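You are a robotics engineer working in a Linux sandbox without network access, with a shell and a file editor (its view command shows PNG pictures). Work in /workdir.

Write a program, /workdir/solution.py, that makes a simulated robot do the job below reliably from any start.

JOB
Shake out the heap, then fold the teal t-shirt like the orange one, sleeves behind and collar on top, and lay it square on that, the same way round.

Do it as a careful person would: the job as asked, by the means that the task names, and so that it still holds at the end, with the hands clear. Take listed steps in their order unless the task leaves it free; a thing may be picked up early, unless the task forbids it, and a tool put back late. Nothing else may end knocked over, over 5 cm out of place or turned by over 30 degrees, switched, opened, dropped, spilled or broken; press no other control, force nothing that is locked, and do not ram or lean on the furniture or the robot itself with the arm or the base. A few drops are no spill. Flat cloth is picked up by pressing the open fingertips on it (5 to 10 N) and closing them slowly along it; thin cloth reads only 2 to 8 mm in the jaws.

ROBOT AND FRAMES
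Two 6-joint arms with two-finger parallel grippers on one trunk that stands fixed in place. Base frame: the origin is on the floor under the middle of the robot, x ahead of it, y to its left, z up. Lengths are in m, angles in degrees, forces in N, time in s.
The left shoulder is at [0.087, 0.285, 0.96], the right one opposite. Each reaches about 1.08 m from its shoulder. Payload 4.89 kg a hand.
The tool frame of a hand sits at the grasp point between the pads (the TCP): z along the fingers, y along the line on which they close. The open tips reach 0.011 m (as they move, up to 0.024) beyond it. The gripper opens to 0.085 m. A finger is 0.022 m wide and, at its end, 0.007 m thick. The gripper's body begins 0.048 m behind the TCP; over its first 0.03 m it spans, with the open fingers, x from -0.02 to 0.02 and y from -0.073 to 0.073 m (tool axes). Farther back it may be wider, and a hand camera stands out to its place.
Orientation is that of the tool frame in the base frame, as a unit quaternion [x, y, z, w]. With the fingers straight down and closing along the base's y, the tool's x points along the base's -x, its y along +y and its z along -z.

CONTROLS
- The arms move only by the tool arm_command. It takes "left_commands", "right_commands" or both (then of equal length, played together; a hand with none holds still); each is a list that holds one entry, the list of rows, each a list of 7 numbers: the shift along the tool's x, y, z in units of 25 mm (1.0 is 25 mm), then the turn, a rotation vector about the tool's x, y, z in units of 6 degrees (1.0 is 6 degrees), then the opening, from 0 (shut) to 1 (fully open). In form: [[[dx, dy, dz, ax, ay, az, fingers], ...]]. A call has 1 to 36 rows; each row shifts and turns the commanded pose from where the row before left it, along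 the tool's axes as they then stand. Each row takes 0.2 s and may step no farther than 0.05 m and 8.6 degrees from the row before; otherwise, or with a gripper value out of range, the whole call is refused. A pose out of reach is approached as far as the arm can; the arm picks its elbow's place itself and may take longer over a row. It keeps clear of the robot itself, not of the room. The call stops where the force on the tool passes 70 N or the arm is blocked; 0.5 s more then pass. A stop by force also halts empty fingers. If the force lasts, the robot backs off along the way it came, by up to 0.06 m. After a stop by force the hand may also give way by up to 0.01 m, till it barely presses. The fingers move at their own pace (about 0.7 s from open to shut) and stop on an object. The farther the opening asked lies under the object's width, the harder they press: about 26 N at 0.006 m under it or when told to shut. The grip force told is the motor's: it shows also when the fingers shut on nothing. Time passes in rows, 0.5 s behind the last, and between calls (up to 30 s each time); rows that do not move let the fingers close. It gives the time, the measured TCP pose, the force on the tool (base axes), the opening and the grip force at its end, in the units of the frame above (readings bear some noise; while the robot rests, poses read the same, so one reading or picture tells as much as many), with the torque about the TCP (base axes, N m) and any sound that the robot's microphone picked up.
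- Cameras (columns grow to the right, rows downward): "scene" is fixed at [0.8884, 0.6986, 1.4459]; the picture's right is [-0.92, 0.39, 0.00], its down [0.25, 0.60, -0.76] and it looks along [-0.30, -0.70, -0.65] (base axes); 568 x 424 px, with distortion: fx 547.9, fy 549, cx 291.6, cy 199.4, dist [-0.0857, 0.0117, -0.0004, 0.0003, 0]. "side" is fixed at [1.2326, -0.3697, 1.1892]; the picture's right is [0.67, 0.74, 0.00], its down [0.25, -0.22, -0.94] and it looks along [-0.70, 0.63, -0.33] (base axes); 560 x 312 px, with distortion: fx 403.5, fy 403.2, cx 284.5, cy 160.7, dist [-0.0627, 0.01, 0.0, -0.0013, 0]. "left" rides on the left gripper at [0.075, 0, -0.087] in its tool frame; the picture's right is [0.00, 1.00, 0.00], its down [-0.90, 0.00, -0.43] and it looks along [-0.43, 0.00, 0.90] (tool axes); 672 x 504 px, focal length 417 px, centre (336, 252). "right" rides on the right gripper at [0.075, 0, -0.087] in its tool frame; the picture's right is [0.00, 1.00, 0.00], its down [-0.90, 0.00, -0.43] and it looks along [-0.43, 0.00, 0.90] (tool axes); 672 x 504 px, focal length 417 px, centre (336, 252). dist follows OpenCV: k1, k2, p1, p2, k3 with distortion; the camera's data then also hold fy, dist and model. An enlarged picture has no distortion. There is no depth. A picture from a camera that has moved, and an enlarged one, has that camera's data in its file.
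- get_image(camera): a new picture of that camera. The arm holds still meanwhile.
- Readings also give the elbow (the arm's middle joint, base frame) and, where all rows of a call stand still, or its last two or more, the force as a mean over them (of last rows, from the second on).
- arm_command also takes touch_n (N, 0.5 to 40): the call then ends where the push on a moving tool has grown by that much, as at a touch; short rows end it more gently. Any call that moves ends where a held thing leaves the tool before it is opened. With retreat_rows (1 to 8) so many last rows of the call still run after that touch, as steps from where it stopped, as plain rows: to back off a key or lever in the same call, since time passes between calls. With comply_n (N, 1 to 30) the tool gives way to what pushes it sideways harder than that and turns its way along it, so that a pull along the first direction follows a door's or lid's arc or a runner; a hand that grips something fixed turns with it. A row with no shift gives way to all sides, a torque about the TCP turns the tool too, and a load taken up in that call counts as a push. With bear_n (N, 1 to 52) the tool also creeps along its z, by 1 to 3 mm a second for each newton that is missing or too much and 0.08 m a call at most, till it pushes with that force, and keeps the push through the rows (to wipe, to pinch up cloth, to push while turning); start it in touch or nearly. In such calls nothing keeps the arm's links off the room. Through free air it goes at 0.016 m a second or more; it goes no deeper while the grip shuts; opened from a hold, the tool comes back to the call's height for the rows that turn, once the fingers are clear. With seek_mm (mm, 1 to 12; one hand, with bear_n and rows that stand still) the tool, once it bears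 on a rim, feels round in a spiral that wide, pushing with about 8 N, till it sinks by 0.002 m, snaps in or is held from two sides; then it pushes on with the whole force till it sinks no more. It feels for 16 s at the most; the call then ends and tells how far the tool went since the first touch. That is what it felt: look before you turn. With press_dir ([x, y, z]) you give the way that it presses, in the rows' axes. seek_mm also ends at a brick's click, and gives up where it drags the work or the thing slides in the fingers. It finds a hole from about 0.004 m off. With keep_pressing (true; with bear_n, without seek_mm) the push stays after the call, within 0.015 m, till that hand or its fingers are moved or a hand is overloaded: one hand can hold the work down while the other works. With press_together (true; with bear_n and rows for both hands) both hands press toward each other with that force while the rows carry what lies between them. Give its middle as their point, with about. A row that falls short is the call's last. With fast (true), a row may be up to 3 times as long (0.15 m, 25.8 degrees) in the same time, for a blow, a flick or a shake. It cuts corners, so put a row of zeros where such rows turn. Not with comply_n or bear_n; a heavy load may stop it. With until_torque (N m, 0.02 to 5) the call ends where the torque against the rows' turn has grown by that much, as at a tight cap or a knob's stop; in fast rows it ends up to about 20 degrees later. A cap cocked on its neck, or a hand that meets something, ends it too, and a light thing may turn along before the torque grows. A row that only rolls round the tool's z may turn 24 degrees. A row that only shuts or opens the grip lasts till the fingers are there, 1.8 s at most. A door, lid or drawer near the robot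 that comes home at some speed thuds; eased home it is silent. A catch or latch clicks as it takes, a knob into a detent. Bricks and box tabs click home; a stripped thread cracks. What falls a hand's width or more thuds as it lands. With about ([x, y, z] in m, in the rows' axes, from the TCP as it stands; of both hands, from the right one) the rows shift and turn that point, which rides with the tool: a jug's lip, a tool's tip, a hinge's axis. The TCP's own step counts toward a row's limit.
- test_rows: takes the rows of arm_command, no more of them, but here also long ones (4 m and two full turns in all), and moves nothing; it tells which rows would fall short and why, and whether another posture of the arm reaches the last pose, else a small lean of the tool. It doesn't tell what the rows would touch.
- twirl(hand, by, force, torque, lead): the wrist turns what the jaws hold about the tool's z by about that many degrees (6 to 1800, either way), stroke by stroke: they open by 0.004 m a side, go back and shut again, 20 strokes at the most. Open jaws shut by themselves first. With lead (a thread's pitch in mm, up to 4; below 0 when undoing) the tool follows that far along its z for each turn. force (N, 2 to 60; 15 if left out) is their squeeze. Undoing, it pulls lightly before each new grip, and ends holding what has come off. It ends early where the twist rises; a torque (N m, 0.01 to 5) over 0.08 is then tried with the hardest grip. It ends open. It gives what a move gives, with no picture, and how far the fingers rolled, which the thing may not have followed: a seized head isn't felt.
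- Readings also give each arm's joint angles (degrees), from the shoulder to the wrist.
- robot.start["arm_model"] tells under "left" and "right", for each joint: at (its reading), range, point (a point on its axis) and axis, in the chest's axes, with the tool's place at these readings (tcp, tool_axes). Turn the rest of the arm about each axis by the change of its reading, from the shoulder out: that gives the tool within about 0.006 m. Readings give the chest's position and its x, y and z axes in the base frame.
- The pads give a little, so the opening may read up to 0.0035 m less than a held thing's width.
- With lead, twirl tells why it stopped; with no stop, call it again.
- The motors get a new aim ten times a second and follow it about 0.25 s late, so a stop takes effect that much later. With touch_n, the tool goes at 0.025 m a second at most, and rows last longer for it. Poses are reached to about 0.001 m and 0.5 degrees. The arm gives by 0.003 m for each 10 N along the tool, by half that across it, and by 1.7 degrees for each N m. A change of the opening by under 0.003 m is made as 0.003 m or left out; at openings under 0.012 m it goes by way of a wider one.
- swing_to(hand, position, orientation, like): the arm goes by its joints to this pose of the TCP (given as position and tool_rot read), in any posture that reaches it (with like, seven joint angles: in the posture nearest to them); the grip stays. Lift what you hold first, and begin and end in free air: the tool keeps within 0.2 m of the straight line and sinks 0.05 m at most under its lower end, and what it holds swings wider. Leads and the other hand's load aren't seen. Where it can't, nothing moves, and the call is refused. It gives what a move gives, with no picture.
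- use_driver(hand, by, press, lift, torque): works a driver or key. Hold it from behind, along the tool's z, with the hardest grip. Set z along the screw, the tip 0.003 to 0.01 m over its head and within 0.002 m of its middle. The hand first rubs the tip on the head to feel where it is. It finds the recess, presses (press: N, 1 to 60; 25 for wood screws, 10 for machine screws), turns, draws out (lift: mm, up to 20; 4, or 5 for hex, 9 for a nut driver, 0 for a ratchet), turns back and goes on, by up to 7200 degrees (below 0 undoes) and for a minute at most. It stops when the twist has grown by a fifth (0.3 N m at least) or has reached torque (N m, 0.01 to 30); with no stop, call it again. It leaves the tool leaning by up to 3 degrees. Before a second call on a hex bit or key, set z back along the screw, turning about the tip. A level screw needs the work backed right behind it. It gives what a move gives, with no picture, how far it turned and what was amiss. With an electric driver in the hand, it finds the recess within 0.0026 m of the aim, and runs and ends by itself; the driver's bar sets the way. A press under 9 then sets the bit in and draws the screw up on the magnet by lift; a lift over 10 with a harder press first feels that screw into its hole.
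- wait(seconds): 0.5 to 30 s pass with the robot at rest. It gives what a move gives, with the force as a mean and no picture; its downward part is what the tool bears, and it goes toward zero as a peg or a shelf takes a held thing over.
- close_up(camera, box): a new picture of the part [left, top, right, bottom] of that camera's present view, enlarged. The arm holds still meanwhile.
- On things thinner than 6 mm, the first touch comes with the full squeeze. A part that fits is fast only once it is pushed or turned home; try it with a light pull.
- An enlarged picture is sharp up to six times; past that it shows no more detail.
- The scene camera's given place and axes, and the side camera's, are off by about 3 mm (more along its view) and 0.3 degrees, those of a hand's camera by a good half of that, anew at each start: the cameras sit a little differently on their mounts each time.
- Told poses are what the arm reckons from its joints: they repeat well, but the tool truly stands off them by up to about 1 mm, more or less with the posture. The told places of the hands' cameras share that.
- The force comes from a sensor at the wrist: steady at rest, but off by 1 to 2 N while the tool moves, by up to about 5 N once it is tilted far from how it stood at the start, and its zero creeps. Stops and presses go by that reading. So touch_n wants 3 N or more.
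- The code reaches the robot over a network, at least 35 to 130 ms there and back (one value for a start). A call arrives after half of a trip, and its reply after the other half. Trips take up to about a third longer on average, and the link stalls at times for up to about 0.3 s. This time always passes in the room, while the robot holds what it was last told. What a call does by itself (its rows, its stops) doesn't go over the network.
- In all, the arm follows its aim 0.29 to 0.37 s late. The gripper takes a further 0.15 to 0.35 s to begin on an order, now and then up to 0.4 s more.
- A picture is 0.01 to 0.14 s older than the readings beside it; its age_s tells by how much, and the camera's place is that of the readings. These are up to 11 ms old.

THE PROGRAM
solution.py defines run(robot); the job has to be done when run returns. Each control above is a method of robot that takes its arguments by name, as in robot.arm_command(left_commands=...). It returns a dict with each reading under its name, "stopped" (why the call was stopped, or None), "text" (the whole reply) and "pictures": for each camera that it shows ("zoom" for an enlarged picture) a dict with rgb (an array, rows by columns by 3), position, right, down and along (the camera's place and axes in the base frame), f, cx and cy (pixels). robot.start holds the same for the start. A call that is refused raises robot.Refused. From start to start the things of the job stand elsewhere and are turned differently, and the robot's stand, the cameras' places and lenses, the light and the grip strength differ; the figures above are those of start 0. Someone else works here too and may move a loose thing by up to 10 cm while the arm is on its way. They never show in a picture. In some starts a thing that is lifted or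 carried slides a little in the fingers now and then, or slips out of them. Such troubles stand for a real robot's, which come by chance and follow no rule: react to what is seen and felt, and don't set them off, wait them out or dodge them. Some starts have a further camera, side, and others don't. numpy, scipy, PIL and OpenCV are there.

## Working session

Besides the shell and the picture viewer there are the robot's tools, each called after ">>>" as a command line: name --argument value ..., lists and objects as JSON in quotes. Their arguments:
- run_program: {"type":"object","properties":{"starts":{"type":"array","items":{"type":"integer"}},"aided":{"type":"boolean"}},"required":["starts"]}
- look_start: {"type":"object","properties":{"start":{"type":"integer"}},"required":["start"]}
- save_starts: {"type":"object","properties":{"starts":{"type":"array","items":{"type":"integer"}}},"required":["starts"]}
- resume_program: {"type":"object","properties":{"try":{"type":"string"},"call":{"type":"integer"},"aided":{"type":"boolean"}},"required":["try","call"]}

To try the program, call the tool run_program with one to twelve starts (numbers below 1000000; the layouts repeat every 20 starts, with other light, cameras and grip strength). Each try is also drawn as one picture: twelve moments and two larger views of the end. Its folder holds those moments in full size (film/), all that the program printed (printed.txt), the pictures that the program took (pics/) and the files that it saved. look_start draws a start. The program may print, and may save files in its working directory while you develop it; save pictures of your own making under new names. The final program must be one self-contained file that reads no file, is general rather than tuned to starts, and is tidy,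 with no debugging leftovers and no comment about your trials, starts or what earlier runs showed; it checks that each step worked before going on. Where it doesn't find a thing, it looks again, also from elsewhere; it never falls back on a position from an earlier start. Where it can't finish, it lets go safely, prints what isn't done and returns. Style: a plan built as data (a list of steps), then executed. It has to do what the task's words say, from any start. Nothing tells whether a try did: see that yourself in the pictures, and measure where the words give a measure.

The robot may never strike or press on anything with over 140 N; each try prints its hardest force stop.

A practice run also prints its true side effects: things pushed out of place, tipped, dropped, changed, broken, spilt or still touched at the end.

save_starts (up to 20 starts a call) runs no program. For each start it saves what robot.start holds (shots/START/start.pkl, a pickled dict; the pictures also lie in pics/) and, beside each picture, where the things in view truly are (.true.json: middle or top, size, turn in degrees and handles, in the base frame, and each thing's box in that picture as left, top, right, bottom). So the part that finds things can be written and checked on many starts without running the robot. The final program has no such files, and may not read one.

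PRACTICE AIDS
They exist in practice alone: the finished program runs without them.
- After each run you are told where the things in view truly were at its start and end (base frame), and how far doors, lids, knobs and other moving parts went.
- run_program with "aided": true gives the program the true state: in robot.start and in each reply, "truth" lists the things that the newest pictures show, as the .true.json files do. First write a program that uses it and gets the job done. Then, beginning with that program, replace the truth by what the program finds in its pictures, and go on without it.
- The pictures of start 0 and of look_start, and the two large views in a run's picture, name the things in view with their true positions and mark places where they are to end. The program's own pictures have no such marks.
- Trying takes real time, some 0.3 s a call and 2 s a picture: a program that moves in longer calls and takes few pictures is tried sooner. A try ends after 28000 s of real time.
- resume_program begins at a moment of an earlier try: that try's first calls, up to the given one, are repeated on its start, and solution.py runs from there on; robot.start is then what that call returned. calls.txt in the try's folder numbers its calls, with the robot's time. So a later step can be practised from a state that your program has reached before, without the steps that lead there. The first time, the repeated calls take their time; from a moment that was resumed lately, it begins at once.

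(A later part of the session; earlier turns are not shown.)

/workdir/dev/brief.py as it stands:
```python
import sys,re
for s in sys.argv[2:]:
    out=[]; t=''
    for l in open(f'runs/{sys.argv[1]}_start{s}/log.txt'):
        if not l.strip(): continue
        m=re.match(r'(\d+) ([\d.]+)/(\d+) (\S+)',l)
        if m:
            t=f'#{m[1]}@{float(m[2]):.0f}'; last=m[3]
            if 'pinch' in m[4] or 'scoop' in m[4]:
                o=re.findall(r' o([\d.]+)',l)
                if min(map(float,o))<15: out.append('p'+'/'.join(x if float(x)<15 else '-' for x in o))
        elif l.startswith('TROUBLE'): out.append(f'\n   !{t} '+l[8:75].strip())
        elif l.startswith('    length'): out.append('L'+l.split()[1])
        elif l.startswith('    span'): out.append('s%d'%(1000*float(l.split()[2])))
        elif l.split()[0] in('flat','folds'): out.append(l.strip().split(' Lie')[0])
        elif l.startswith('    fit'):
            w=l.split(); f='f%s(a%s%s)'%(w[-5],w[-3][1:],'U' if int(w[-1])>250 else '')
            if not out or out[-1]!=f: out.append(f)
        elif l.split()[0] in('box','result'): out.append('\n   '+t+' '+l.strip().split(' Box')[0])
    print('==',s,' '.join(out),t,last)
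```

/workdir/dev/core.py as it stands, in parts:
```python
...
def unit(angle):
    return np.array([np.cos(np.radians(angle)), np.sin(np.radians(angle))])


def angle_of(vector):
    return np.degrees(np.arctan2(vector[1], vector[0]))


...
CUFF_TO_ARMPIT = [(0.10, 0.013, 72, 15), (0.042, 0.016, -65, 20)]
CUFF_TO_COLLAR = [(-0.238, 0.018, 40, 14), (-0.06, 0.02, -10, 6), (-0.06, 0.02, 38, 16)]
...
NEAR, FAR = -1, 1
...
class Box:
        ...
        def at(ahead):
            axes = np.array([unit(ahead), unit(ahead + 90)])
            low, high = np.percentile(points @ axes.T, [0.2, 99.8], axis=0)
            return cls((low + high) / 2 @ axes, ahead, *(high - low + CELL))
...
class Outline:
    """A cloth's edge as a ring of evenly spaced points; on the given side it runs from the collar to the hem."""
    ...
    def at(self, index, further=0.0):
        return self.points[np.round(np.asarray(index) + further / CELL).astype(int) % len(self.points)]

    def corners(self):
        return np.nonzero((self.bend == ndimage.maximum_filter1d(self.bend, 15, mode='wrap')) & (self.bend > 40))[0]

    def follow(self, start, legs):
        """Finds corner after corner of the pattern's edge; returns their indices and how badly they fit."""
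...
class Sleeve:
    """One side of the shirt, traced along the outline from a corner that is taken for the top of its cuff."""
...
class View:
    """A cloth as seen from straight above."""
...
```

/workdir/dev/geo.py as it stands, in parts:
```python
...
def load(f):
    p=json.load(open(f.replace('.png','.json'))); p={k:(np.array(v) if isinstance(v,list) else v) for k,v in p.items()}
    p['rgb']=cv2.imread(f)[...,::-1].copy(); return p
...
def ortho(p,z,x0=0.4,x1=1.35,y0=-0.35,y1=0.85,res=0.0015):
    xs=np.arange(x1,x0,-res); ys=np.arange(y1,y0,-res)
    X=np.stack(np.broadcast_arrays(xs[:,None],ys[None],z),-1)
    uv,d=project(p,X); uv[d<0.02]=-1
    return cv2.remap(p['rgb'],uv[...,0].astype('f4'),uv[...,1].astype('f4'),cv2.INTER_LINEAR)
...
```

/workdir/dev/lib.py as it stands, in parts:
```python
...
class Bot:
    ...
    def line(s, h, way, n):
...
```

```bash
cd /workdir; cat mine/o1.py; cat mine/f4.py; cat dev/kin.py dev/geo.py; ls runs; ls runs/010_start2 | head -50; cat runs/010_start2/log.txt
```

```text
import sys,glob; sys.path.insert(0,'dev'); import geo,cv2,numpy as np
ims=[]
x0,x1,y0,y1=map(float,sys.argv[2].split(',')); res=float(sys.argv[3])
for f in sys.argv[4:]:
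    r,s,c=f.split(':')[:3]; z=float(f.split(':')[3]) if f.count(':')>2 else .748
    g=glob.glob(f'runs/{r}_start{s}/c{int(c):03d}*left.png')[0]; p=geo.load(g)
    im=geo.ortho(p,z,x0,x1,y0,y1,res)[...,::-1].astype(np.float32); im=np.clip(im*170/np.percentile(im[...,1],60),0,255).astype(np.uint8)
    for x in np.arange(0,1.5,.05):
        rr=int(round((x1-x)/res)); cv2.line(im,(0,rr),(8,rr),(0,0,255),1); cv2.putText(im,'%.2f'%x,(9,rr+3),0,0.33,(255,0,0),1)
    for y in np.arange(-.5,1,.05):
        cc=int(round((y1-y)/res)); cv2.line(im,(cc,0),(cc,8),(0,0,255),1); cv2.putText(im,'%d'%round(y*100),(cc-6,18),0,0.33,(255,0,0),1)
    cv2.putText(im,f,(40,im.shape[0]-5),0,.45,(0,255,255),1); ims.append(im)
n=int(sys.argv[1])
while len(ims)%n: ims.append(ims[0]*0)
cv2.imwrite('mine/m.png',np.vstack([np.hstack(ims[i:i+n]) for i in range(0,len(ims),n)]))
import sys,os,glob; sys.path.insert(0,'/workdir/dev')
import geo,numpy as np,cv2
G={'note':lambda *a:None}; exec(open('/workdir/dev/core.py').read(),G); globals().update({k:v for k,v in G.items() if k[0]!='_'})
ims=[]
for f in sys.argv[1:]:
    r,s,c=f.split(':'); p=geo.load(glob.glob(f'runs/{r}_start{s}/c{int(c):03d}*left.png')[0]); v=View(p,teal_pixels,.744)
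    x0,x1,y0,y1,res=.54,1.02,-.18,.48,.0016
    im=geo.ortho(p,.744,x0,x1,y0,y1,res)[...,::-1].copy(); px=lambda q:(int((y1-q[1])/res),int((x1-q[0])/res))
    S=[Sleeve(o,c) for o in [Outline(v.cloth,sd) for sd in (NEAR,FAR)] for c in o.corners()]
    S.sort(key=lambda s:s.misfit)
    for k,s in enumerate(S[:3]):
        q=px(s.outline.at(s.cuff)); cv2.circle(im,q,4,[(0,0,255),(0,255,255),(255,255,255)][k],-1); cv2.line(im,q,px(s.outline.at(s.cuff_low)),[(0,0,255),(0,255,255),(255,255,255)][k],1)
        cv2.putText(im,'%.0f'%s.misfit,(q[0]+5,q[1]+12*k),0,.45,[(0,0,255),(0,255,255),(255,255,255)][k],1)
    cv2.putText(im,f,(2,12),0,.45,(255,0,0),1); ims.append(im)
while len(ims)%4: ims.append(ims[0]*0)
cv2.imwrite('mine/m.png',np.vstack([np.hstack(ims[i:i+4]) for i in range(0,len(ims),4)]))
import numpy as np, pickle
from scipy.spatial.transform import Rotation as Rot
from scipy.optimize import least_squares
M = pickle.load(open('/workdir/shots/0/start.pkl','rb'))['arm_model']
IDX=[0,1,3,4,5,6]
def fk(h,q,pts=False):
    m=M[h]; R=np.eye(3); t=np.zeros(3); P=[]
    for i,a in zip(IDX,q):
        ax=np.array(m['axis'][i]); p=np.array(m['point'][i]); P.append(R@p+t+[0,0,.96])
        Q=Rot.from_rotvec(ax/np.linalg.norm(ax)*np.radians(a-m['at'][i])).as_matrix()
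        t=t+R@(p-Q@p); R=R@Q
    out=R@np.array(m['tcp'])+t+[0,0,.96], R@np.array(m['tool_axes']).T
    return (out,P) if pts else out
def ik(h,p,R,q0=None):
    m=M[h]; lo,hi=np.array(m['range'])[IDX].T
    q0=np.array(m['at'])[IDX] if q0 is None else q0
    def f(q):
        a,A=fk(h,q); return np.r_[a-p,0.2*Rot.from_matrix(A@R.T).as_rotvec()]
    r=least_squares(f,np.clip(q0,lo+.01,hi-.01),bounds=(lo,hi)); return r.x,np.linalg.norm(r.fun)
import json, numpy as np, cv2
def load(f):
    p=json.load(open(f.replace('.png','.json'))); p={k:(np.array(v) if isinstance(v,list) else v) for k,v in p.items()}
    p['rgb']=cv2.imread(f)[...,::-1].copy(); return p
def project(p,X):
    d=np.asarray(X,float)-p['position']; z=d@p['along']; x=d@p['right']/z; y=d@p['down']/z
    if 'dist' in p:
        k1,k2,p1,p2,k3=p['dist']; r=x*x+y*y; s=1+k1*r+k2*r*r+k3*r**3
        x,y=x*s+2*p1*x*y+p2*(r+2*x*x), y*s+p1*(r+2*y*y)+2*p2*x*y
    return np.stack([p['cx']+p['f']*x,p['cy']+p.get('fy',p['f'])*y],-1),z
def ortho(p,z,x0=0.4,x1=1.35,y0=-0.35,y1=0.85,res=0.0015):
    xs=np.arange(x1,x0,-res); ys=np.arange(y1,y0,-res)
    X=np.stack(np.broadcast_arrays(xs[:,None],ys[None],z),-1)
    uv,d=project(p,X); uv[d<0.02]=-1
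    return cv2.remap(p['rgb'],uv[...,0].astype('f4'),uv[...,1].astype('f4'),cv2.INTER_LINEAR)
def grid(im,x1=1.35,y1=0.85,res=0.0015,step=0.1):
    im=im.copy()
    for x in np.arange(0,1.5,step):
        r=int(round((x1-x)/res)); cv2.line(im,(0,r),(im.shape[1],r),(255,255,255),1); cv2.putText(im,'%.2f'%x,(0,r-2),0,0.4,(255,0,0),1)
    for y in np.arange(-0.5,1,step):
        c=int(round((y1-y)/res)); cv2.line(im,(c,0),(c,im.shape[0]),(255,255,255),1); cv2.putText(im,'%.2f'%y,(c+2,12),0,0.4,(255,0,0),1)
    return im
002_start0
003_start0
004_start0
004_start13
004_start2
004_start3
005_start0
006_start0
006_start1
006_start10
006_start11
006_start2
006_start3
006_start4
006_start5
006_start6
006_start7
006_start8
006_start9
007_start0
007_start11
007_start13
007_start14
007_start15
007_start19
007_start2
007_start4
007_start5
007_start6
007_start7
007_start9
008_start5
009_start13
010_start0
010_start1
010_start11
010_start13
010_start14
010_start19
010_start2
010_start4
010_start5
010_start6
010_start7
010_start9
011_start0
011_start1
011_start11
011_start13
011_start14
011_start19
011_start2
011_start4
011_start5
011_start6
011_start7
011_start9
c002_run.find_pile_left.json
c002_run.find_pile_left.png
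c004_pick_up.look_left.json
c004_pick_up.look_left.png
c008_shake_out.take_lowest_left.json
c008_shake_out.take_lowest_left.png
c010_shake_out.take_lowest_left.json
c010_shake_out.take_lowest_left.png
c012_shake_out.take_lowest_left.json
c012_shake_out.take_lowest_left.png
c016_shake_out.take_lowest_right.json
c016_shake_out.take_lowest_right.png
c018_shake_out.take_lowest_right.json
c018_shake_out.take_lowest_right.png
c020_shake_out.take_lowest_right.json
c020_shake_out.take_lowest_right.png
c027_shake_out.look_left.json
c027_shake_out.look_left.png
c033_shake_out.lay_flat_scene.json
c033_shake_out.lay_flat_scene.png
c037_spread.look_left.json
c037_spread.look_left.png
c043_spread.lay_flat_scene.json
c043_spread.lay_flat_scene.png
c047_spread.look_left.json
c047_spread.look_left.png
c053_run.fold_far_side_scene.json
c053_run.fold_far_side_scene.png
c056_fold_far_side.look_left.json
c056_fold_far_side.look_left.png
c060_run.fold_near_side_scene.json
c060_run.fold_near_side_scene.png
c064_fold_near_side.look_left.json
c064_fold_near_side.look_left.png
c068_run.fold_in_half_scene.json
c068_run.fold_in_half_scene.png
c070_run.fold_in_half_scene.json
c070_run.fold_in_half_scene.png
c074_fold_in_half.look_left.json
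c074_fold_in_half.look_left.png
c076_lay_on_pile.find_pile_left.json
c076_lay_on_pile.find_pile_left.png
c079_run.lay_on_pile_scene.json
c079_run.lay_on_pile_scene.png
c081_run.lay_on_pile_right.json
c081_run.lay_on_pile_right.png
c082_run.lay_on_pile_scene.json
c082_run.lay_on_pile_scene.png
c084_run.lay_on_pile_scene.json
c084_run.lay_on_pile_scene.png
2 {'path': 'M', 'tuck': 0.19, 'taut': 0.006, 'inset': 0.022, 'gap': 0.042, 'carry': 'sled', 'slope': 20, 'depth': 0.03}
1 1.3/2 run.find_pile | L 655,560,1315 o85.1 F-1,0,0 | R 550,-200,1000 o85.1 F0,0,0 
2 run.find_pile PIC left [[[0.718, 0.245, 0.742], [0.794, 0.263, 0.741], [0.816, 0.142, 0.741], [0.738, 0.313, 0.744]], [0.89, 0.187, 0.741], 0.868, 0.17]
3 4.0/6 pick_up.look | L 656,162,1315 o85.1 F0,0,0 | R 550,-199,1000 o85.1 F0,0,0 
4 pick_up.look PIC left [[[0.718, 0.245, 0.742], [0.794, 0.263, 0.741], [0.816, 0.142, 0.741], [0.738, 0.313, 0.744]], [0.89, 0.187, 0.741], 0.868, 0.17]
    fit [0.894 0.081] 72 1 10.7 area 0.031 print 1
5 7.2/10 shake_out.pick_up | L 603,320,1091 o85.1 F-2,2,4 | R 760,216,927 o85.1 F0,0,-1 
6 12.2/118 shake_out.pick_up | L 603,320,1091 o85.1 F-2,1,5 | R 787,238,820 o6.4 F1,0,-1 
7 15.9/197 shake_out.hang_from | L 604,320,1090 o85.1 F-2,1,5 | R 761,51,1480 o6.4 F2,-2,-7 
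8 shake_out.take_lowest PIC left [[[0.788, 0.063, 1.281], [0.8, 0.105, 1.385], [0.85, 0.113, 1.294], [0.738, 0.115, 1.242]], [0.891, 0.07, 1.351], 1.532, 0.11]
    tip [0.679 0.214 1.19 ]
9 17.4/222 shake_out.take_lowest | L 608,169,1231 o85.1 F-3,2,3 | R 761,51,1480 o6.4 F3,-2,-7 
10 shake_out.take_lowest PIC left [[[0.787, 0.062, 1.281], [0.8, 0.104, 1.385], [0.851, 0.111, 1.294], [0.734, 0.114, 1.243]], [0.891, 0.066, 1.351], 1.532, 0.11]
11 18.8/243 shake_out.take_lowest | L 575,101,1230 o85.1 F-4,2,2 | R 761,52,1480 o6.4 F2,-1,-7 
12 shake_out.take_lowest PIC left [[[0.786, 0.063, 1.281], [0.799, 0.105, 1.385], [0.85, 0.111, 1.294], [0.735, 0.114, 1.243]], [0.89, 0.066, 1.351], 1.532, 0.11]
    tip [0.744 0.112 1.262]
13 22.2/295 shake_out.take_lowest | L 749,111,1261 o3.9 F-4,1,2 | R 761,52,1480 o6.4 F2,-1,-7 
    length 0.227
14 25.8/361 shake_out.hand_over | L 750,216,1360 o3.7 F-4,2,1 | R 667,-33,1360 o85.1 F2,-1,-6 
15 27.8/383 shake_out.hang_from | L 740,200,1481 o3.7 F-5,2,2 | R 660,-103,1091 o85.1 F0,-1,-3 
16 shake_out.take_lowest PIC right [[[0.747, 0.215, 1.164], [0.682, 0.219, 0.996], [0.797, 0.22, 1.052], [0.735, 0.206, 1.456]], [0.727, 0.241, 1.311], 1.51, 0.1]
    tip [0.699 0.345 1.005]
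17 29.1/400 shake_out.take_lowest | L 740,201,1480 o3.7 F-4,2,1 | R 623,47,1045 o85.1 F2,-1,-4 
18 shake_out.take_lowest PIC right [[[0.753, 0.212, 1.162], [0.683, 0.211, 0.995], [0.805, 0.223, 1.052], [0.735, 0.207, 1.456]], [0.729, 0.237, 1.309], 1.51, 0.1]
19 30.5/416 shake_out.take_lowest | L 740,200,1480 o3.7 F-4,2,2 | R 573,104,1045 o85.1 F3,-2,-5 
20 shake_out.take_lowest PIC right [[[0.755, 0.211, 1.162], [0.682, 0.204, 0.994], [0.808, 0.22, 1.052], [0.735, 0.206, 1.455]], [0.73, 0.235, 1.308], 1.51, 0.11]
    tip [0.685 0.203 1.023]
21 34.2/472 shake_out.take_lowest | L 740,200,1480 o3.7 F-4,2,2 | R 689,206,1021 o3.2 F3,-2,-6 
    length 0.461
22 38.1/546 shake_out.carry | L 659,364,1180 o3.7 F-2,-1,0 | R 660,-83,1181 o3.2 F2,0,-2 
23 40.7/586 shake.carry | L 639,364,1162 o3.7 F-1,0,0 | R 640,-84,1161 o3.2 F1,0,-1 
24 44.6/646 shake_out.carry | L 886,364,789 o3.7 F-1,0,0 | R 886,-83,791 o3.2 F1,-1,-1 
25 46.7/673 shake_out.let_go | L 880,364,873 o44.9 F-1,0,0 | R 886,-83,790 o3.2 F0,0,-1 
26 48.5/694 shake_out.look | L 654,158,1314 o85.1 F0,0,0 | R 886,-82,790 o3.2 F1,-1,-1 
27 shake_out.look PIC left [[[0.648, 0.102, 0.76], [0.885, -0.105, 0.772], [0.634, 0.045, 0.741], [0.91, 0.397, 0.741]], [0.687, 0.296, 0.744], 0.794, 0.53]
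    fit [0.679 0.31 ] 312 -1 7.5 area 0.096 print 0
28 51.2/727 shake_out.pinch | L 607,106,767 o41.6 F0,0,1 | R 886,-82,790 o3.2 F1,0,-1 
29 56.5/812 shake_out.pinch | L 610,104,767 o3.7 F0,2,7 | R 886,-82,790 o3.2 F1,0,-1 
30 60.0/869 lift_line.carry | L 822,275,1260 o3.2 F-1,0,0 | R 821,-54,1219 o3.2 F1,0,-1 
31 63.4/905 lift_line.tighten | L 823,273,1259 o3.2 F-1,-3,-1 | R 821,-111,1220 o3.2 F1,2,-1 stopped in row 12 (right hand): the force on the tool changed by as much as was asked; the commanded pose now lies on the row's line, as far along as 
    slack 0.0572
32 66.2/945 shake.carry | L 860,272,1265 o3.2 F-1,-1,0 | R 861,-104,1220 o3.2 F1,1,-2 
33 shake_out.lay_flat PIC scene [[[0.932, -0.113, 0.981], [0.863, -0.12, 1.2], [0.861, 0.227, 1.216], [0.856, 0.199, 0.801]], [0.895, 0.324, 1.057], 1.263, 0.17]
34 71.2/1011 lay_flat.carry | L 542,272,785 o3.2 F-2,-2,0 | R 585,-104,776 o3.2 F2,0,-3 
35 74.1/1041 lay_flat.let_go | L 520,273,860 o30.4 F-2,0,0 | R 562,-103,853 o29.9 F2,-1,-3 
36 77.2/1053 spread.look | L 654,160,1314 o84.9 F0,0,1 | R 550,-200,1000 o85.1 F0,0,0 
37 spread.look PIC left [[[0.783, -0.067, 0.741], [0.581, -0.111, 0.745], [0.569, 0.251, 0.631], [0.999, 0.216, 0.746]], [0.737, 0.337, 0.742], 0.779, 0.78]
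    fit [0.733 0.354] 267 1 3.8 area 0.141 print 0
38 80.7/1077 pinch_side.pinch | L 921,245,767 o42.3 F0,0,0 | R 798,-56,766 o41.6 F0,-1,2 
39 85.0/1188 pinch_side.pinch | L 921,243,767 o3.2 F-1,2,7 | R 799,-53,767 o6.4 F0,-2,7 
40 87.5/1285 lift_line.carry | L 821,272,1261 o3.2 F0,0,-1 | R 822,-51,1201 o6.0 F1,-1,-2 
41 89.8/1344 lift_line.tighten | L 821,271,1260 o3.2 F-1,-2,0 | R 821,-85,1202 o6.0 F1,1,-2 stopped in row 9 (right hand): the force on the tool changed by as much as was asked; the commanded pose now lies on the row's line, as far along as t
    slack 0.0334
42 92.7/1431 shake.carry | L 860,272,1265 o3.2 F-1,-2,0 | R 860,-77,1205 o6.0 F1,0,-2 
43 spread.lay_flat PIC scene [[[0.869, -0.088, 1.179], [0.946, -0.058, 0.925], [0.858, 0.189, 0.807], [0.895, 0.256, 1.187]], [0.861, 0.318, 1.061], 1.253, 0.13]
44 97.6/1504 lay_flat.carry | L 525,272,788 o3.2 F-2,-2,0 | R 585,-77,776 o6.0 F2,0,-3 
45 99.7/1528 lay_flat.let_go | L 502,273,864 o29.9 F-2,0,0 | R 562,-78,853 o29.9 F2,-1,-4 
46 101.9/1543 spread.look | L 654,161,1318 o85.1 F0,0,0 | R 550,-200,1000 o85.1 F0,0,0 
47 spread.look PIC left [[[0.556, -0.108, 0.72], [0.843, -0.154, 0.751], [0.958, 0.19, 0.742], [0.559, 0.226, 0.604]], [0.704, 0.32, 0.742], 0.766, 0.8]
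    fit [0.702 0.329] 270 1 3.6 area 0.144 print 821
    flat [0.499, 87.595, -92.636, 0.703, 0.33, 0.144]
    fit [0.702 0.329] 270 1 3.6 area 0.144 print 821
    flat [0.499, 87.595, -92.636, 0.703, 0.33, 0.144]
48 104.6/1553 pinch_side.pinch | L 808,273,765 o42.1 F-2,0,5 | R 779,-127,767 o42.1 F0,0,0 
49 109.7/1630 pinch_side.pinch | L 808,271,766 o3.2 F-1,2,8 | R 780,-124,766 o3.2 F-1,-2,7 
50 111.8/1662 lift_line.carry | L 821,320,1176 o3.2 F0,-1,0 | R 822,-78,1160 o3.2 F1,0,-2 
51 114.5/1691 lift_line.tighten | L 820,319,1176 o3.2 F-1,-3,0 | R 822,-122,1161 o3.2 F1,2,-1 stopped in row 11 (right hand): the force on the tool changed by as much as was asked; the commanded pose now lies on the row's line, as far along as 
    slack 0.0438
52 119.2/1751 fold_far_side.carry | L 850,320,779 o3.2 F0,-2,1 | R 836,-115,776 o3.2 F-1,1,1 
53 run.fold_far_side PIC scene [[[0.573, -0.104, 0.755], [0.797, -0.124, 0.741], [0.713, 0.25, 0.748], [0.553, 0.262, 0.656]], [0.757, 0.354, 0.742], 0.773, 0.72]
54 121.3/1777 fold_far_side.let_go | L 890,320,832 o29.9 F0,0,0 | R 876,-116,830 o29.9 F-1,0,0 
55 123.3/1781 fold_far_side.look | L 653,159,1316 o84.9 F0,0,1 | R 550,-200,1001 o85.1 F0,0,0 
56 fold_far_side.look PIC left [[[0.579, -0.11, 0.754], [0.801, -0.126, 0.741], [0.714, 0.245, 0.748], [0.556, 0.261, 0.656]], [0.761, 0.348, 0.742], 0.763, 0.74]
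    lie [0.758 0.36 ] -88.6 [[-0.196, 0.1], [-0.196, 0.096], [-0.197, 0.092], [-0.195, 0.089], [-0.197, 0.087]] [[0.004, 0.478], [0.012, 0.484], [0.016, 0.486]]
57 126.0/1789 pinch_side.pinch | L 649,319,766 o41.6 F0,0,1 | R 675,-102,766 o42.8 F0,0,0 
58 130.5/1850 pinch_side.pinch | L 650,316,767 o3.7 F0,2,7 | R 675,-99,766 o3.2 F1,-1,6 
59 133.0/1885 fold_near_side.carry | L 819,325,926 o3.7 F0,0,0 | R 845,-99,927 o3.2 F-1,0,-1 
60 run.fold_near_side PIC scene [[[0.826, -0.107, 0.821], [0.799, -0.126, 0.742], [0.708, 0.248, 0.751], [0.791, 0.279, 0.759]], [0.815, 0.35, 0.806], 0.92, 0.25]
61 135.2/1924 fold_near_side.carry | L 658,325,777 o3.7 F-2,0,0 | R 683,-104,776 o3.2 F2,-1,-3 
62 137.3/1947 fold_near_side.let_go | L 634,324,854 o30.4 F-2,0,0 | R 660,-105,853 o30.4 F3,-1,-3 
63 139.4/1949 fold_near_side.look | L 652,161,1318 o85.1 F0,0,0 | R 550,-200,1000 o85.1 F0,0,0 
64 fold_near_side.look PIC left [[[0.767, -0.103, 0.742], [0.797, -0.125, 0.741], [0.704, 0.251, 0.742], [0.786, 0.277, 0.745]], [0.76, 0.35, 0.755], 0.771, 0.51]
    lie [0.753 0.36 ] -87.6 [[-0.104, 0.096], [-0.096, 0.093], [-0.094, 0.09], [-0.096, 0.086], [-0.092, 0.085]] [[0.005, 0.481], [0.008, 0.48], [0.019, 0.482]]
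65 142.8/1960 fold_in_half.pinch | L 687,112,771 o42.3 F-2,0,1 | R 833,117,772 o41.6 F1,0,0 
66 152.5/2141 fold_in_half.pinch | L 693,112,769 o8.0 F-4,0,7 | R 832,117,768 o8.5 F2,-1,7 
67 155.2/2185 fold_in_half.carry | L 691,112,1028 o4.4 F-2,0,0 | R 835,117,1026 o3.2 F1,-1,-2 
68 run.fold_in_half PIC scene [[[0.712, 0.107, 0.784], [0.883, 0.079, 0.768], [0.819, 0.129, 0.814], [0.743, 0.121, 0.807]], [0.774, 0.145, 0.786], 1.019, 0.12]
69 159.2/2245 fold_in_half.carry | L 871,192,1030 o3.9 F-2,0,1 | R 870,47,1029 o3.2 F2,-1,-3 
70 run.fold_in_half PIC scene [[[0.873, 0.211, 0.788], [0.822, 0.062, 0.777], [0.891, 0.085, 0.814], [0.887, 0.182, 0.811]], [0.9, 0.137, 0.793], 1.028, 0.13]
71 162.4/2302 fold_in_half.carry | L 628,194,783 o3.7 F-2,0,2 | R 629,48,784 o3.2 F2,-1,-4 
72 164.4/2322 fold_in_half.let_go | L 602,201,854 o29.7 F-2,1,1 | R 603,40,855 o29.9 F3,-1,-4 
73 166.8/2324 fold_in_half.look | L 653,160,1316 o85.1 F0,0,0 | R 549,-200,999 o84.9 F0,0,0 
74 fold_in_half.look PIC left [[[0.835, 0.21, 0.754], [0.793, 0.061, 0.741], [0.839, 0.083, 0.752], [0.845, 0.192, 0.747]], [0.865, 0.133, 0.742], 0.78, 0.32]
    bundle [0.746, 0.14, 0.0, 0.234, 0.294]
75 168.4/2328 lay_on_pile.find_pile | L 654,560,1314 o85.1 F0,0,1 | R 551,-200,1000 o84.9 F0,-1,0 
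76 lay_on_pile.find_pile PIC left [[[0.835, 0.21, 0.754], [0.793, 0.061, 0.741], [0.839, 0.083, 0.752], [0.845, 0.192, 0.747]], [0.865, 0.133, 0.742], 0.78, 0.32]
77 171.3/2332 lay_on_pile.scoop | L 744,298,780 o60.7 F-1,2,8 | R 551,-199,1000 o84.9 F1,-1,0 
78 174.7/2365 lay_on_pile.scoop | L 742,252,766 o4.4 F-1,2,5 | R 551,-199,1000 o84.9 F0,0,0 
79 run.lay_on_pile PIC scene [[[0.834, 0.214, 0.754], [0.793, 0.061, 0.741], [0.839, 0.084, 0.751], [0.844, 0.196, 0.747]], [0.863, 0.138, 0.742], 0.78, 0.32]
80 179.1/2454 run.lay_on_pile | L 742,280,885 o4.4 F-1,1,4 | R 590,-31,911 o84.9 F1,-1,-4 
81 run.lay_on_pile PIC right [[[0.794, 0.288, 0.792], [0.786, 0.117, 0.742], [0.832, 0.157, 0.756], [0.801, 0.267, 0.79]], [0.834, 0.218, 0.762], 0.889, 0.25]
82 run.lay_on_pile PIC scene [[[0.796, 0.287, 0.793], [0.786, 0.117, 0.742], [0.832, 0.156, 0.756], [0.803, 0.267, 0.791]], [0.836, 0.218, 0.763], 0.889, 0.25]
83 184.1/2559 lay_on_pile.carry | L 738,748,809 o4.4 F-1,0,6 | R 590,-31,911 o84.9 F1,-1,-4 
84 run.lay_on_pile PIC scene [[[0.805, 0.682, 0.791], [0.841, 0.503, 0.743], [0.861, 0.57, 0.796], [0.807, 0.698, 0.786]], [0.851, 0.645, 0.787], 0.823, 0.31]
85 186.3/2582 lay_on_pile.let_go | L 732,779,875 o35.7 F-1,1,4 | R 590,-31,911 o84.9 F1,-1,-4 
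86 188.2/2584 lay_on_pile.look | L 657,561,1316 o85.1 F0,0,0 | R 550,-200,1000 o84.9 F0,0,0 
87 lay_on_pile.look PIC left [[[0.805, 0.683, 0.791], [0.841, 0.503, 0.743], [0.861, 0.569, 0.796], [0.807, 0.698, 0.786]], [0.851, 0.644, 0.787], 0.826, 0.31]
    result [0.003, -0.009, -5.0, 0.228, 0.282]
88 190.0/2587 run.lay_on_pile | L 535,632,1027 o85.1 F-2,1,1 | R 551,-200,1000 o84.9 F0,0,0 
89 run.lay_on_pile PIC left [[[0.805, 0.683, 0.791], [0.841, 0.503, 0.743], [0.861, 0.569, 0.796], [0.807, 0.698, 0.786]], [0.851, 0.644, 0.787], 0.826, 0.31]
```

```bash
cd /workdir; python3 mine/o1.py 3 0.52,1.02,-0.2,0.45 0.0013 010:2:47 010:2:56 010:2:64 010:2:74 010:11:91 011:2:2:0.78; cp mine/m.png mine/m2.png; cp dev/job.py dev/job_v4.py; cp dev/core.py dev/core_v4.py; ls runs/010_start2/film runs/010_start2 | tail -30
```

```text
c081_run.lay_on_pile_right.png
c082_run.lay_on_pile_scene.json
c082_run.lay_on_pile_scene.png
c084_run.lay_on_pile_scene.json
c084_run.lay_on_pile_scene.png
c087_lay_on_pile.look_left.json
c087_lay_on_pile.look_left.png
c089_run.lay_on_pile_left.json
c089_run.lay_on_pile_left.png
calls.txt
film
film.png
log.txt
pics
printed.txt
solution.py

runs/010_start2/film:
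00_0s.png
01_22s.png
02_41s.png
03_56s.png
04_74s.png
05_93s.png
06_110s.png
07_126s.png
08_143s.png
09_155s.png
10_175s.png
11_190s.png
```

View /workdir/mine/m2.png

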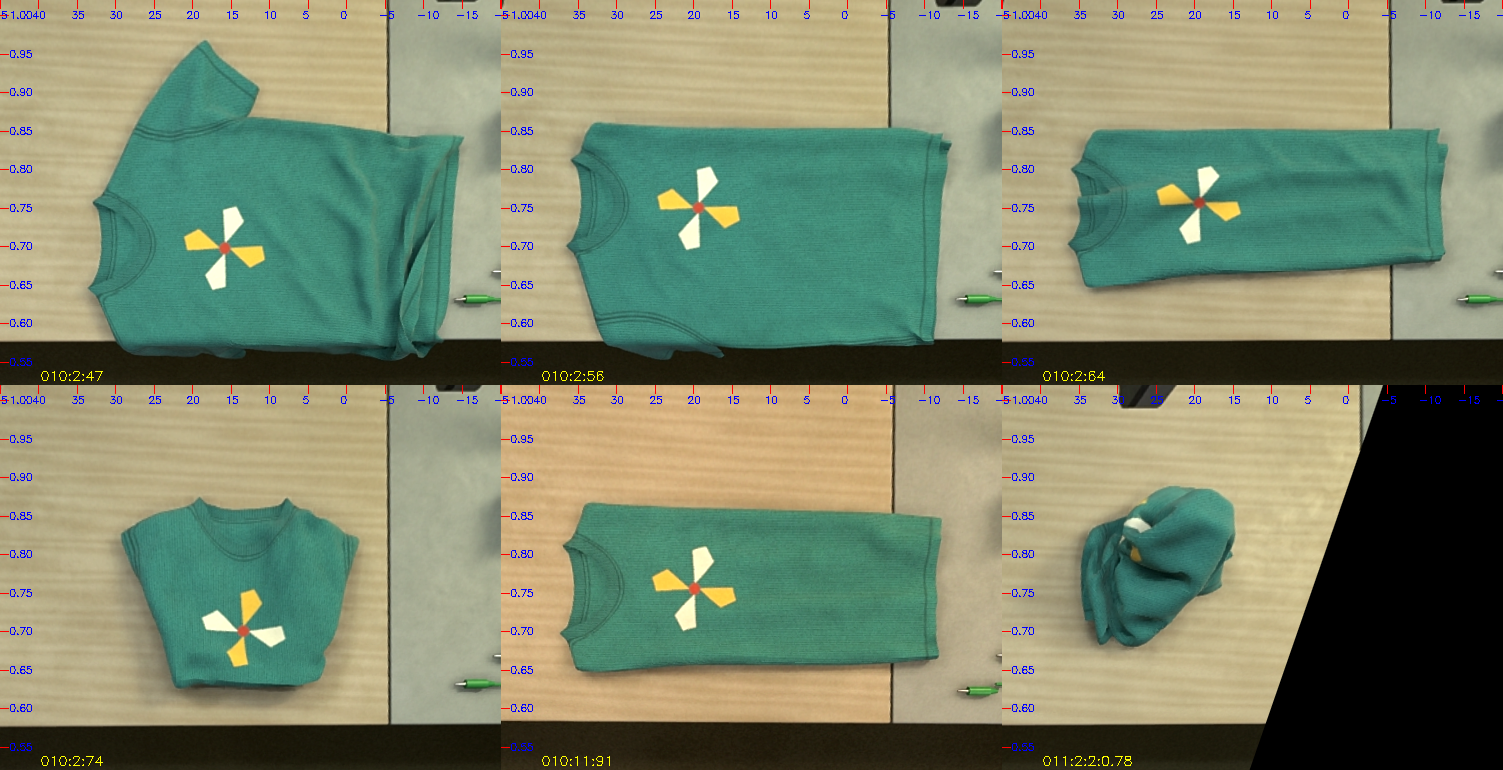

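View /workdir/start0/pics/000_scene.png

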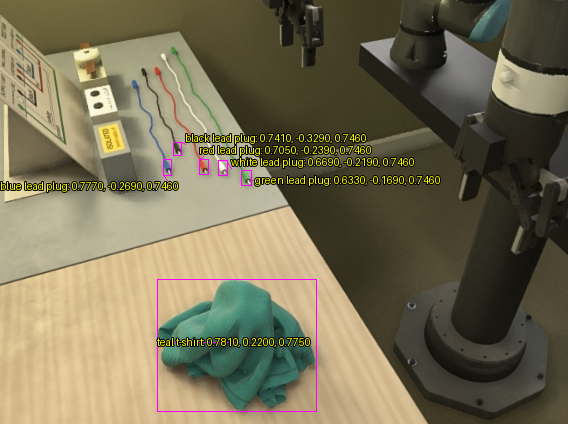

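```bash
cd /workdir; for s in 0 1 2 4 5 6 7 9 11 13 14 19; do echo -n "011:$s: "; ls runs/011_start$s | grep -E 'look_left.png' | sed 's/_left.png//; s/see_sleeve.look/S/; s/pick_up.look/P/; s/see_pile.look/pile/;s/see_folded.look/F/' | tr '\n' ' '; echo; done; python3 dev/brief.py 011 0 1 2 4 5 6 7 9 11 13 14 19 | cut -c1-260
```

```text
011:0: c002_pile c004_P c025_S c027_P c062_S c064_P c099_S c101_P c112_S c114_P c129_S c131_P 
011:1: c002_pile c004_P c041_S c043_P c058_S c068_S c078_S c088_S c096_S c103_F c109_F 
011:2: c002_pile c004_P c025_S c035_S c045_S c053_S c060_F c066_F c078_pile c080_F 
011:4: c002_pile c004_P c025_S c035_S c045_S c053_S c060_F c066_F 
011:5: c002_pile c004_P c025_S c035_S c045_S c055_S c065_S c075_S c086_P c099_S 
011:6: c002_pile c004_P c025_S c035_S c045_S c053_S c060_F c066_F c077_pile c079_F 
011:7: c002_pile c004_P c025_S c035_S c045_S c055_S c065_S c073_S c080_F c086_F 
011:9: c002_pile c004_P c025_S c035_S c045_S c053_S c060_F c066_F c077_pile c079_F 
011:11: c002_pile c004_P c025_S c035_S c045_S c053_S c060_F c066_F 
011:13: c002_pile c004_P c025_S c035_S c045_S c055_S c065_S c075_S c086_P 
011:14: c002_pile c004_P c025_S c027_P c038_S c048_S c058_S c066_S c073_F c079_F c090_pile c092_F 
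011:19: c002_pile c004_P c025_S c035_S c046_S c048_P c055_P c062_P c069_P c076_P c083_P c090_P c097_P c104_P c111_P 
== 0 fnone(a.03) L0.2 L0.495 fnone(a.067) 
   !#24@40 Trouble('no sleeve lies free') fnone(a.067) L0.439 L0.425 L0.408 L0.425 fnone(a.068) 
   !#61@100 Trouble('no sleeve lies free') fnone(a.068) L0.417 L0.413 L0.417 L0.404 fnone(a.074) 
   !#98@162 Trouble('no sleeve lies free') fnone(a.074) L0.448 fnone(a.082) 
   !#111@186 Trouble('no sleeve lies free') f10.5(a.082) p3.6/- L0.468 fnone(a.08) 
   !#128@223 Trouble('no sleeve lies free') f1.5(a.08) p3.6/- L0.503 
   !#143@251 TimeUp() #143@251 3258
== 1 fnone(a.029) L0.211 L0.403 L0.358 L0.37 fnone(a.054) 
   !#40@67 Trouble('no sleeve lies free') f4.6(a.054) p2.5/- L0.504 f0.2(a.106U) p-/2.8 p3.1/2.8 s388 f-0.1(a.153U) flat 6.3 [0.427 0.028 0.04 ] p3.9/8.4 s375 f0.5(a.157) flat 0.3 [0.476 0.003 0.003] p3.6/3.9 s400 f3.6(a.152U) flat 1.7 [0.454 0.01  0.018] f3.6
   #102@223 box [0.706, 0.119, 88.432, 0.47, 0.199, 0.899] p4.5/8.4 
   #108@243 box [0.711, 0.23, 90.932, 0.236, 0.206, 0.923] p0.0/3.6 
   !#111@251 TimeUp() #111@251 3038
== 2 fnone(a.031) L0.226 L0.455 f1.0(a.107) p-/3.7 p3.7/3.7 s399 f1.1(a.142) flat 1.3 [0.434 0.021 0.057] p2.8/3.7 s404 f-0.3(a.153U) flat 0.4 [0.476 0.014 0.017] f-0.3(a.153U) flat 0.4 [0.476 0.014 0.017] p3.2/3.7 s439 f4.2(a.137) flat 0.1 [0.482 0.005 0.005]
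   #59@135 box [0.698, 0.118, 91.283, 0.476, 0.184, 0.961] p3.7/3.2 
   #65@151 box [0.697, 0.231, 93.783, 0.229, 0.192, 0.938] p2.1/2.8 
   #79@180 box [0.725, 0.189, 21.0, 0.184, 0.344, 0.812] 
   !#79@180 Trouble('the folds do not lie square') #79@180 2468
== 4 fnone(a.029) L0.209 L0.503 f2.3(a.095) p-/3.3 p3.3/3.3 s390 f0.3(a.127) flat 9.0 [0.373 0.007 0.056] p3.3/3.7 s400 f0.9(a.158U) flat 0.5 [0.473 0.006 0.006] f0.9(a.158U) flat 0.5 [0.473 0.006 0.006] p8.1/6.7 s439 f1.1(a.138) flat 0.4 [0.48  0.002 0.004] f
   #59@151 box [0.709, 0.122, 89.756, 0.47, 0.192, 0.957] p6.3/7.0 
   #65@172 box [0.713, 0.232, 90.256, 0.238, 0.196, 0.944] 
   !#69@180 Trouble('the left hand holds no cloth') #70@182 2170
== 5 fnone(a.029) L0.227 L0.462 f0.7(a.103) p-/3.7 p3.3/3.7 s404 f0.4(a.134) flat 3.1 [0.415 0.015 0.041] p3.0/5.9 s401 f4.0(a.15U) flat 1.4 [0.45  0.018 0.018] p3.3/3.7 s394 f2.7(a.151) flat 0.5 [0.464 0.009 0.01 ] p3.0/3.7 s384 f6.1(a.146U) flat 0.2 [0.442 0
   !#83@216 Trouble('the shirt does not come to lie flat') f7.2(a.148U) p3.3/- L0.473 f0.4(a.116U) p-/2.2 
   !#100@251 TimeUp() #100@251 2900
== 6 fnone(a.029) L0.211 L0.472 f11.1(a.098) p-/2.0 p3.2/2.0 s401 f0.5(a.151) flat 1.1 [0.446 0.021 0.044] p2.7/3.6 s404 f4.7(a.152U) flat 0.3 [0.463 0.005 0.006] f4.7(a.152U) flat 0.3 [0.463 0.005 0.006] p3.2/3.2 s442 f3.4(a.136) flat 0.1 [0.479 0.003 0.008] 
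   #59@148 box [0.708, 0.133, 90.433, 0.467, 0.201, 0.966] p7.1/4.1 
   #65@169 box [0.708, 0.245, 91.933, 0.228, 0.204, 0.952] p5.6/8.3 
   #78@196 box [0.807, 0.091, 3.5, 0.208, 0.205, 0.812] 
   !#78@196 Trouble('the folds do not lie square') #78@196 2600
== 7 fnone(a.03) L0.231 L0.46 f0.8(a.108) p-/4.0 p3.2/4.0 s404 f1.0(a.142) flat 9.0 [0.394 0.03  0.033] p3.2/8.4 s320 f3.3(a.142U) flat 0.2 [0.458 0.015 0.015] p3.6/4.0 s388 f4.8(a.155) flat 0.0 [0.473 0.003 0.003] p3.6/3.6 s389 f5.4(a.153U) flat -0.0 [0.451 0
   #79@188 box [0.706, 0.118, 90.932, 0.468, 0.202, 0.96] p7.2/7.6 
   #85@209 box [0.705, 0.23, 93.932, 0.229, 0.206, 0.954] p0.0/4.4 
   !#89@218 Trouble('stopped in row 5 (left hand): the arm was blocked (arm nea #90@219 2608
== 9 fnone(a.03) L0.231 L0.468 f0.8(a.107) p-/4.0 p3.2/4.0 s395 f0.2(a.136) flat 9.0 [0.405 0.012 0.055] p3.6/5.8 s372 f1.6(a.148U) flat 0.3 [0.47  0.011 0.011] f1.6(a.148U) flat 0.3 [0.47  0.011 0.011] p3.2/3.6 s439 f1.1(a.136) flat 0.4 [0.479 0.004 0.006] fo
   #59@138 box [0.708, 0.13, 88.97, 0.472, 0.197, 0.96] p6.8/7.2 
   #65@158 box [0.708, 0.245, 91.97, 0.232, 0.2, 0.946] p8.6/8.6 
   #78@188 box [0.738, 0.081, 1.0, 0.286, 0.222, 0.822] 
   !#78@188 Trouble('the folds do not lie square') #78@188 2515
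== 11 fnone(a.03) L0.221 L0.472 f1.6(a.099) p-/2.8 p3.2/2.8 s396 f0.6(a.138) flat 8.1 [0.411 0.02  0.053] p3.2/4.1 s405 f1.1(a.157U) flat 1.5 [0.475 0.009 0.01 ] f1.1(a.157U) flat 1.5 [0.475 0.009 0.01 ] p3.2/3.2 s437 f0.4(a.141) flat 0.2 [0.486 0.005 0.008] f
   #59@139 box [0.716, 0.128, 90.466, 0.474, 0.203, 0.961] p7.1/6.4 
   #65@164 box [0.716, 0.24, 91.466, 0.235, 0.206, 0.95] 
   !#69@172 Trouble('the left hand holds no cloth') #70@174 2309
== 13 fnone(a.029) L0.23 L0.449 f2.2(a.093) p-/2.4 p3.2/2.4 s342 f0.3(a.109) flat 9.0 [0.303 0.033 0.103] p2.8/8.0 s308 f3.0(a.124U) flat 7.1 [0.393 0.01  0.014] p3.2/7.6 s322 f4.8(a.134) flat 9.0 [0.419 0.007 0.018] p3.2/4.8 s347 f5.6(a.139U) flat 8.5 [0.421 
   !#83@207 Trouble('the shirt does not come to lie flat') f10.7(a.141U) p3.6/- L0.431 L0.421 
   !#109@251 TimeUp() #109@251 3106
== 14 fnone(a.03) L0.228 L0.459 fnone(a.071U) 
   !#24@42 Trouble('no sleeve lies free') fnone(a.071U) L0.477 f1.4(a.104) p-/2.8 p3.7/2.8 s398 f0.5(a.164) flat 0.7 [0.458 0.007 0.011] p3.2/5.3 s388 f1.8(a.158U) flat 0.5 [0.476 0.005 0.006] f1.8(a.158U) flat 0.5 [0.476 0.005 0.006] p3.2/5.3 s450 f0.3(a.14) 
   #72@174 box [0.712, 0.118, 89.912, 0.475, 0.198, 0.952] p5.3/3.7 
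   #78@194 box [0.712, 0.231, 91.412, 0.239, 0.202, 0.941] p4.8/4.4 
   #91@220 box [0.769, 0.117, -14.0, 0.279, 0.209, 0.873] 
   !#91@220 Trouble('the folded shirt lies chest down') #91@220 2788
== 19 fnone(a.03) L0.227 L0.459 f0.4(a.097) p-/2.5 p2.9/2.5 s360 f1.7(a.116) flat 9.0 [0.339 0.082 0.115] p3.2/7.2 s262 fnone(a.044) 
   !#45@95 Trouble('no sleeve lies free') fnone(a.044) p-/0.0 
   !#52@107 Missed('the fingers shut on no cloth') fnone(a.044) p-/0.0 
   !#59@124 Missed('the fingers shut on no cloth') fnone(a.044) p-/0.0 
   !#66@141 Missed('the fingers shut on no cloth') fnone(a.044) p-/0.0 
   !#73@157 Missed('the fingers shut on no cloth') fnone(a.044) p-/0.0 
   !#80@172 Missed('the fingers shut on no cloth') fnone(a.044) p-/0.0 
   !#87@188 Missed('the fingers shut on no cloth') fnone(a.044) p-/0.0 
   !#94@205 Missed('the fingers shut on no cloth') fnone(a.044) p-/0.0 
   !#101@222 Missed('the fingers shut on no cloth') fnone(a.044) p-/0.0 
   !#108@239 Missed('the fingers shut on no cloth') fnone(a.044) p-/0.0 
   !#114@252 TimeUp() #114@252 1613
```

```bash
cd /workdir; cat > mine/f5.py <<'E'
import sys,os,glob; sys.path.insert(0,'/workdir/dev')
import geo,numpy as np,cv2
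G={'note':lambda *a:None}; exec(open('/workdir/dev/core.py').read(),G); globals().update({k:v for k,v in G.items() if k[0]!='_'})
ims=[]
for f in sys.argv[1:]:
    r,s,c=f.split(':'); p=geo.load(glob.glob(f'runs/{r}_start{s}/c{int(c):03d}*left.png')[0]); v=View(p,teal_pixels,.744)
    x0,x1,y0,y1,res=.54,1.02,-.18,.48,.0016
    im=geo.ortho(p,.744,x0,x1,y0,y1,res)[...,::-1].astype('f4'); im=np.clip(im*170/np.percentile(im[...,1],60),0,255).astype('u1'); px=lambda q:(int((y1-q[1])/res),int((x1-q[0])/res))
    S=[Sleeve(o,c) for o in [Outline(v.cloth,sd) for sd in (NEAR,FAR)] for c in o.corners()]
    S.sort(key=lambda s:s.misfit); s=S[0]; o=s.outline
    (neck,_,across),over=o.follow(s.cuff,CUFF_TO_COLLAR)
    cv2.circle(im,px(o.at(s.cuff)),4,(0,0,255),-1)
    for i in (neck,across): cv2.circle(im,px(o.at(i)),3,(255,255,255),-1)
    for i,d in ((neck,.075),(across,-.075)):
        t=o.at(i,d+.02)-o.at(i,d-.02); n=unit(angle_of(t)-90*o.side); cv2.circle(im,px(o.at(i,d)+.022*n),4,(0,255,255),1)
    cv2.putText(im,'%s %.0f over %.1f t%.0f'%(f,s.misfit,over,s.lie.turn),(2,12),0,.45,(255,0,0),1)
    C=[]
    for t in S:
        _,under=t.outline.follow(t.cuff,CUFF_TO_ARMPIT[:1]+[(0.042,0.016,-65,20)])
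        a=t.outline; straight=0.12-np.linalg.norm(a.at(t.cuff,-.12)-a.at(t.cuff))
        C.append((under+min(((a.bend[t.cuff]-80)/15)**2,9)+min((straight/.006)**2,9),t))
    C.sort(key=lambda c:c[0]); m,t=C[0]; q=px(t.outline.at(t.cuff)); cv2.drawMarker(im,q,(255,0,255),cv2.MARKER_TILTED_CROSS,14,2); cv2.line(im,q,px(t.outline.at(t.cuff_low)),(255,0,255),1); cv2.putText(im,'%.0f'%m,(q[0]+8,q[1]),0,.45,(255,0,255),1)
    ims.append(im)
while len(ims)%4: ims.append(ims[0]*0)
cv2.imwrite('mine/m.png',np.vstack([np.hstack(ims[i:i+4]) for i in range(0,len(ims),4)]))
E
python3 mine/f5.py 011:0:25 011:0:62 011:0:99 011:0:112 011:0:129 011:1:41 011:1:58 011:2:25 011:4:25 011:5:25 011:6:25 011:13:25 011:14:25 011:14:38 011:19:25 011:5:99
```

```text
(no output)
```

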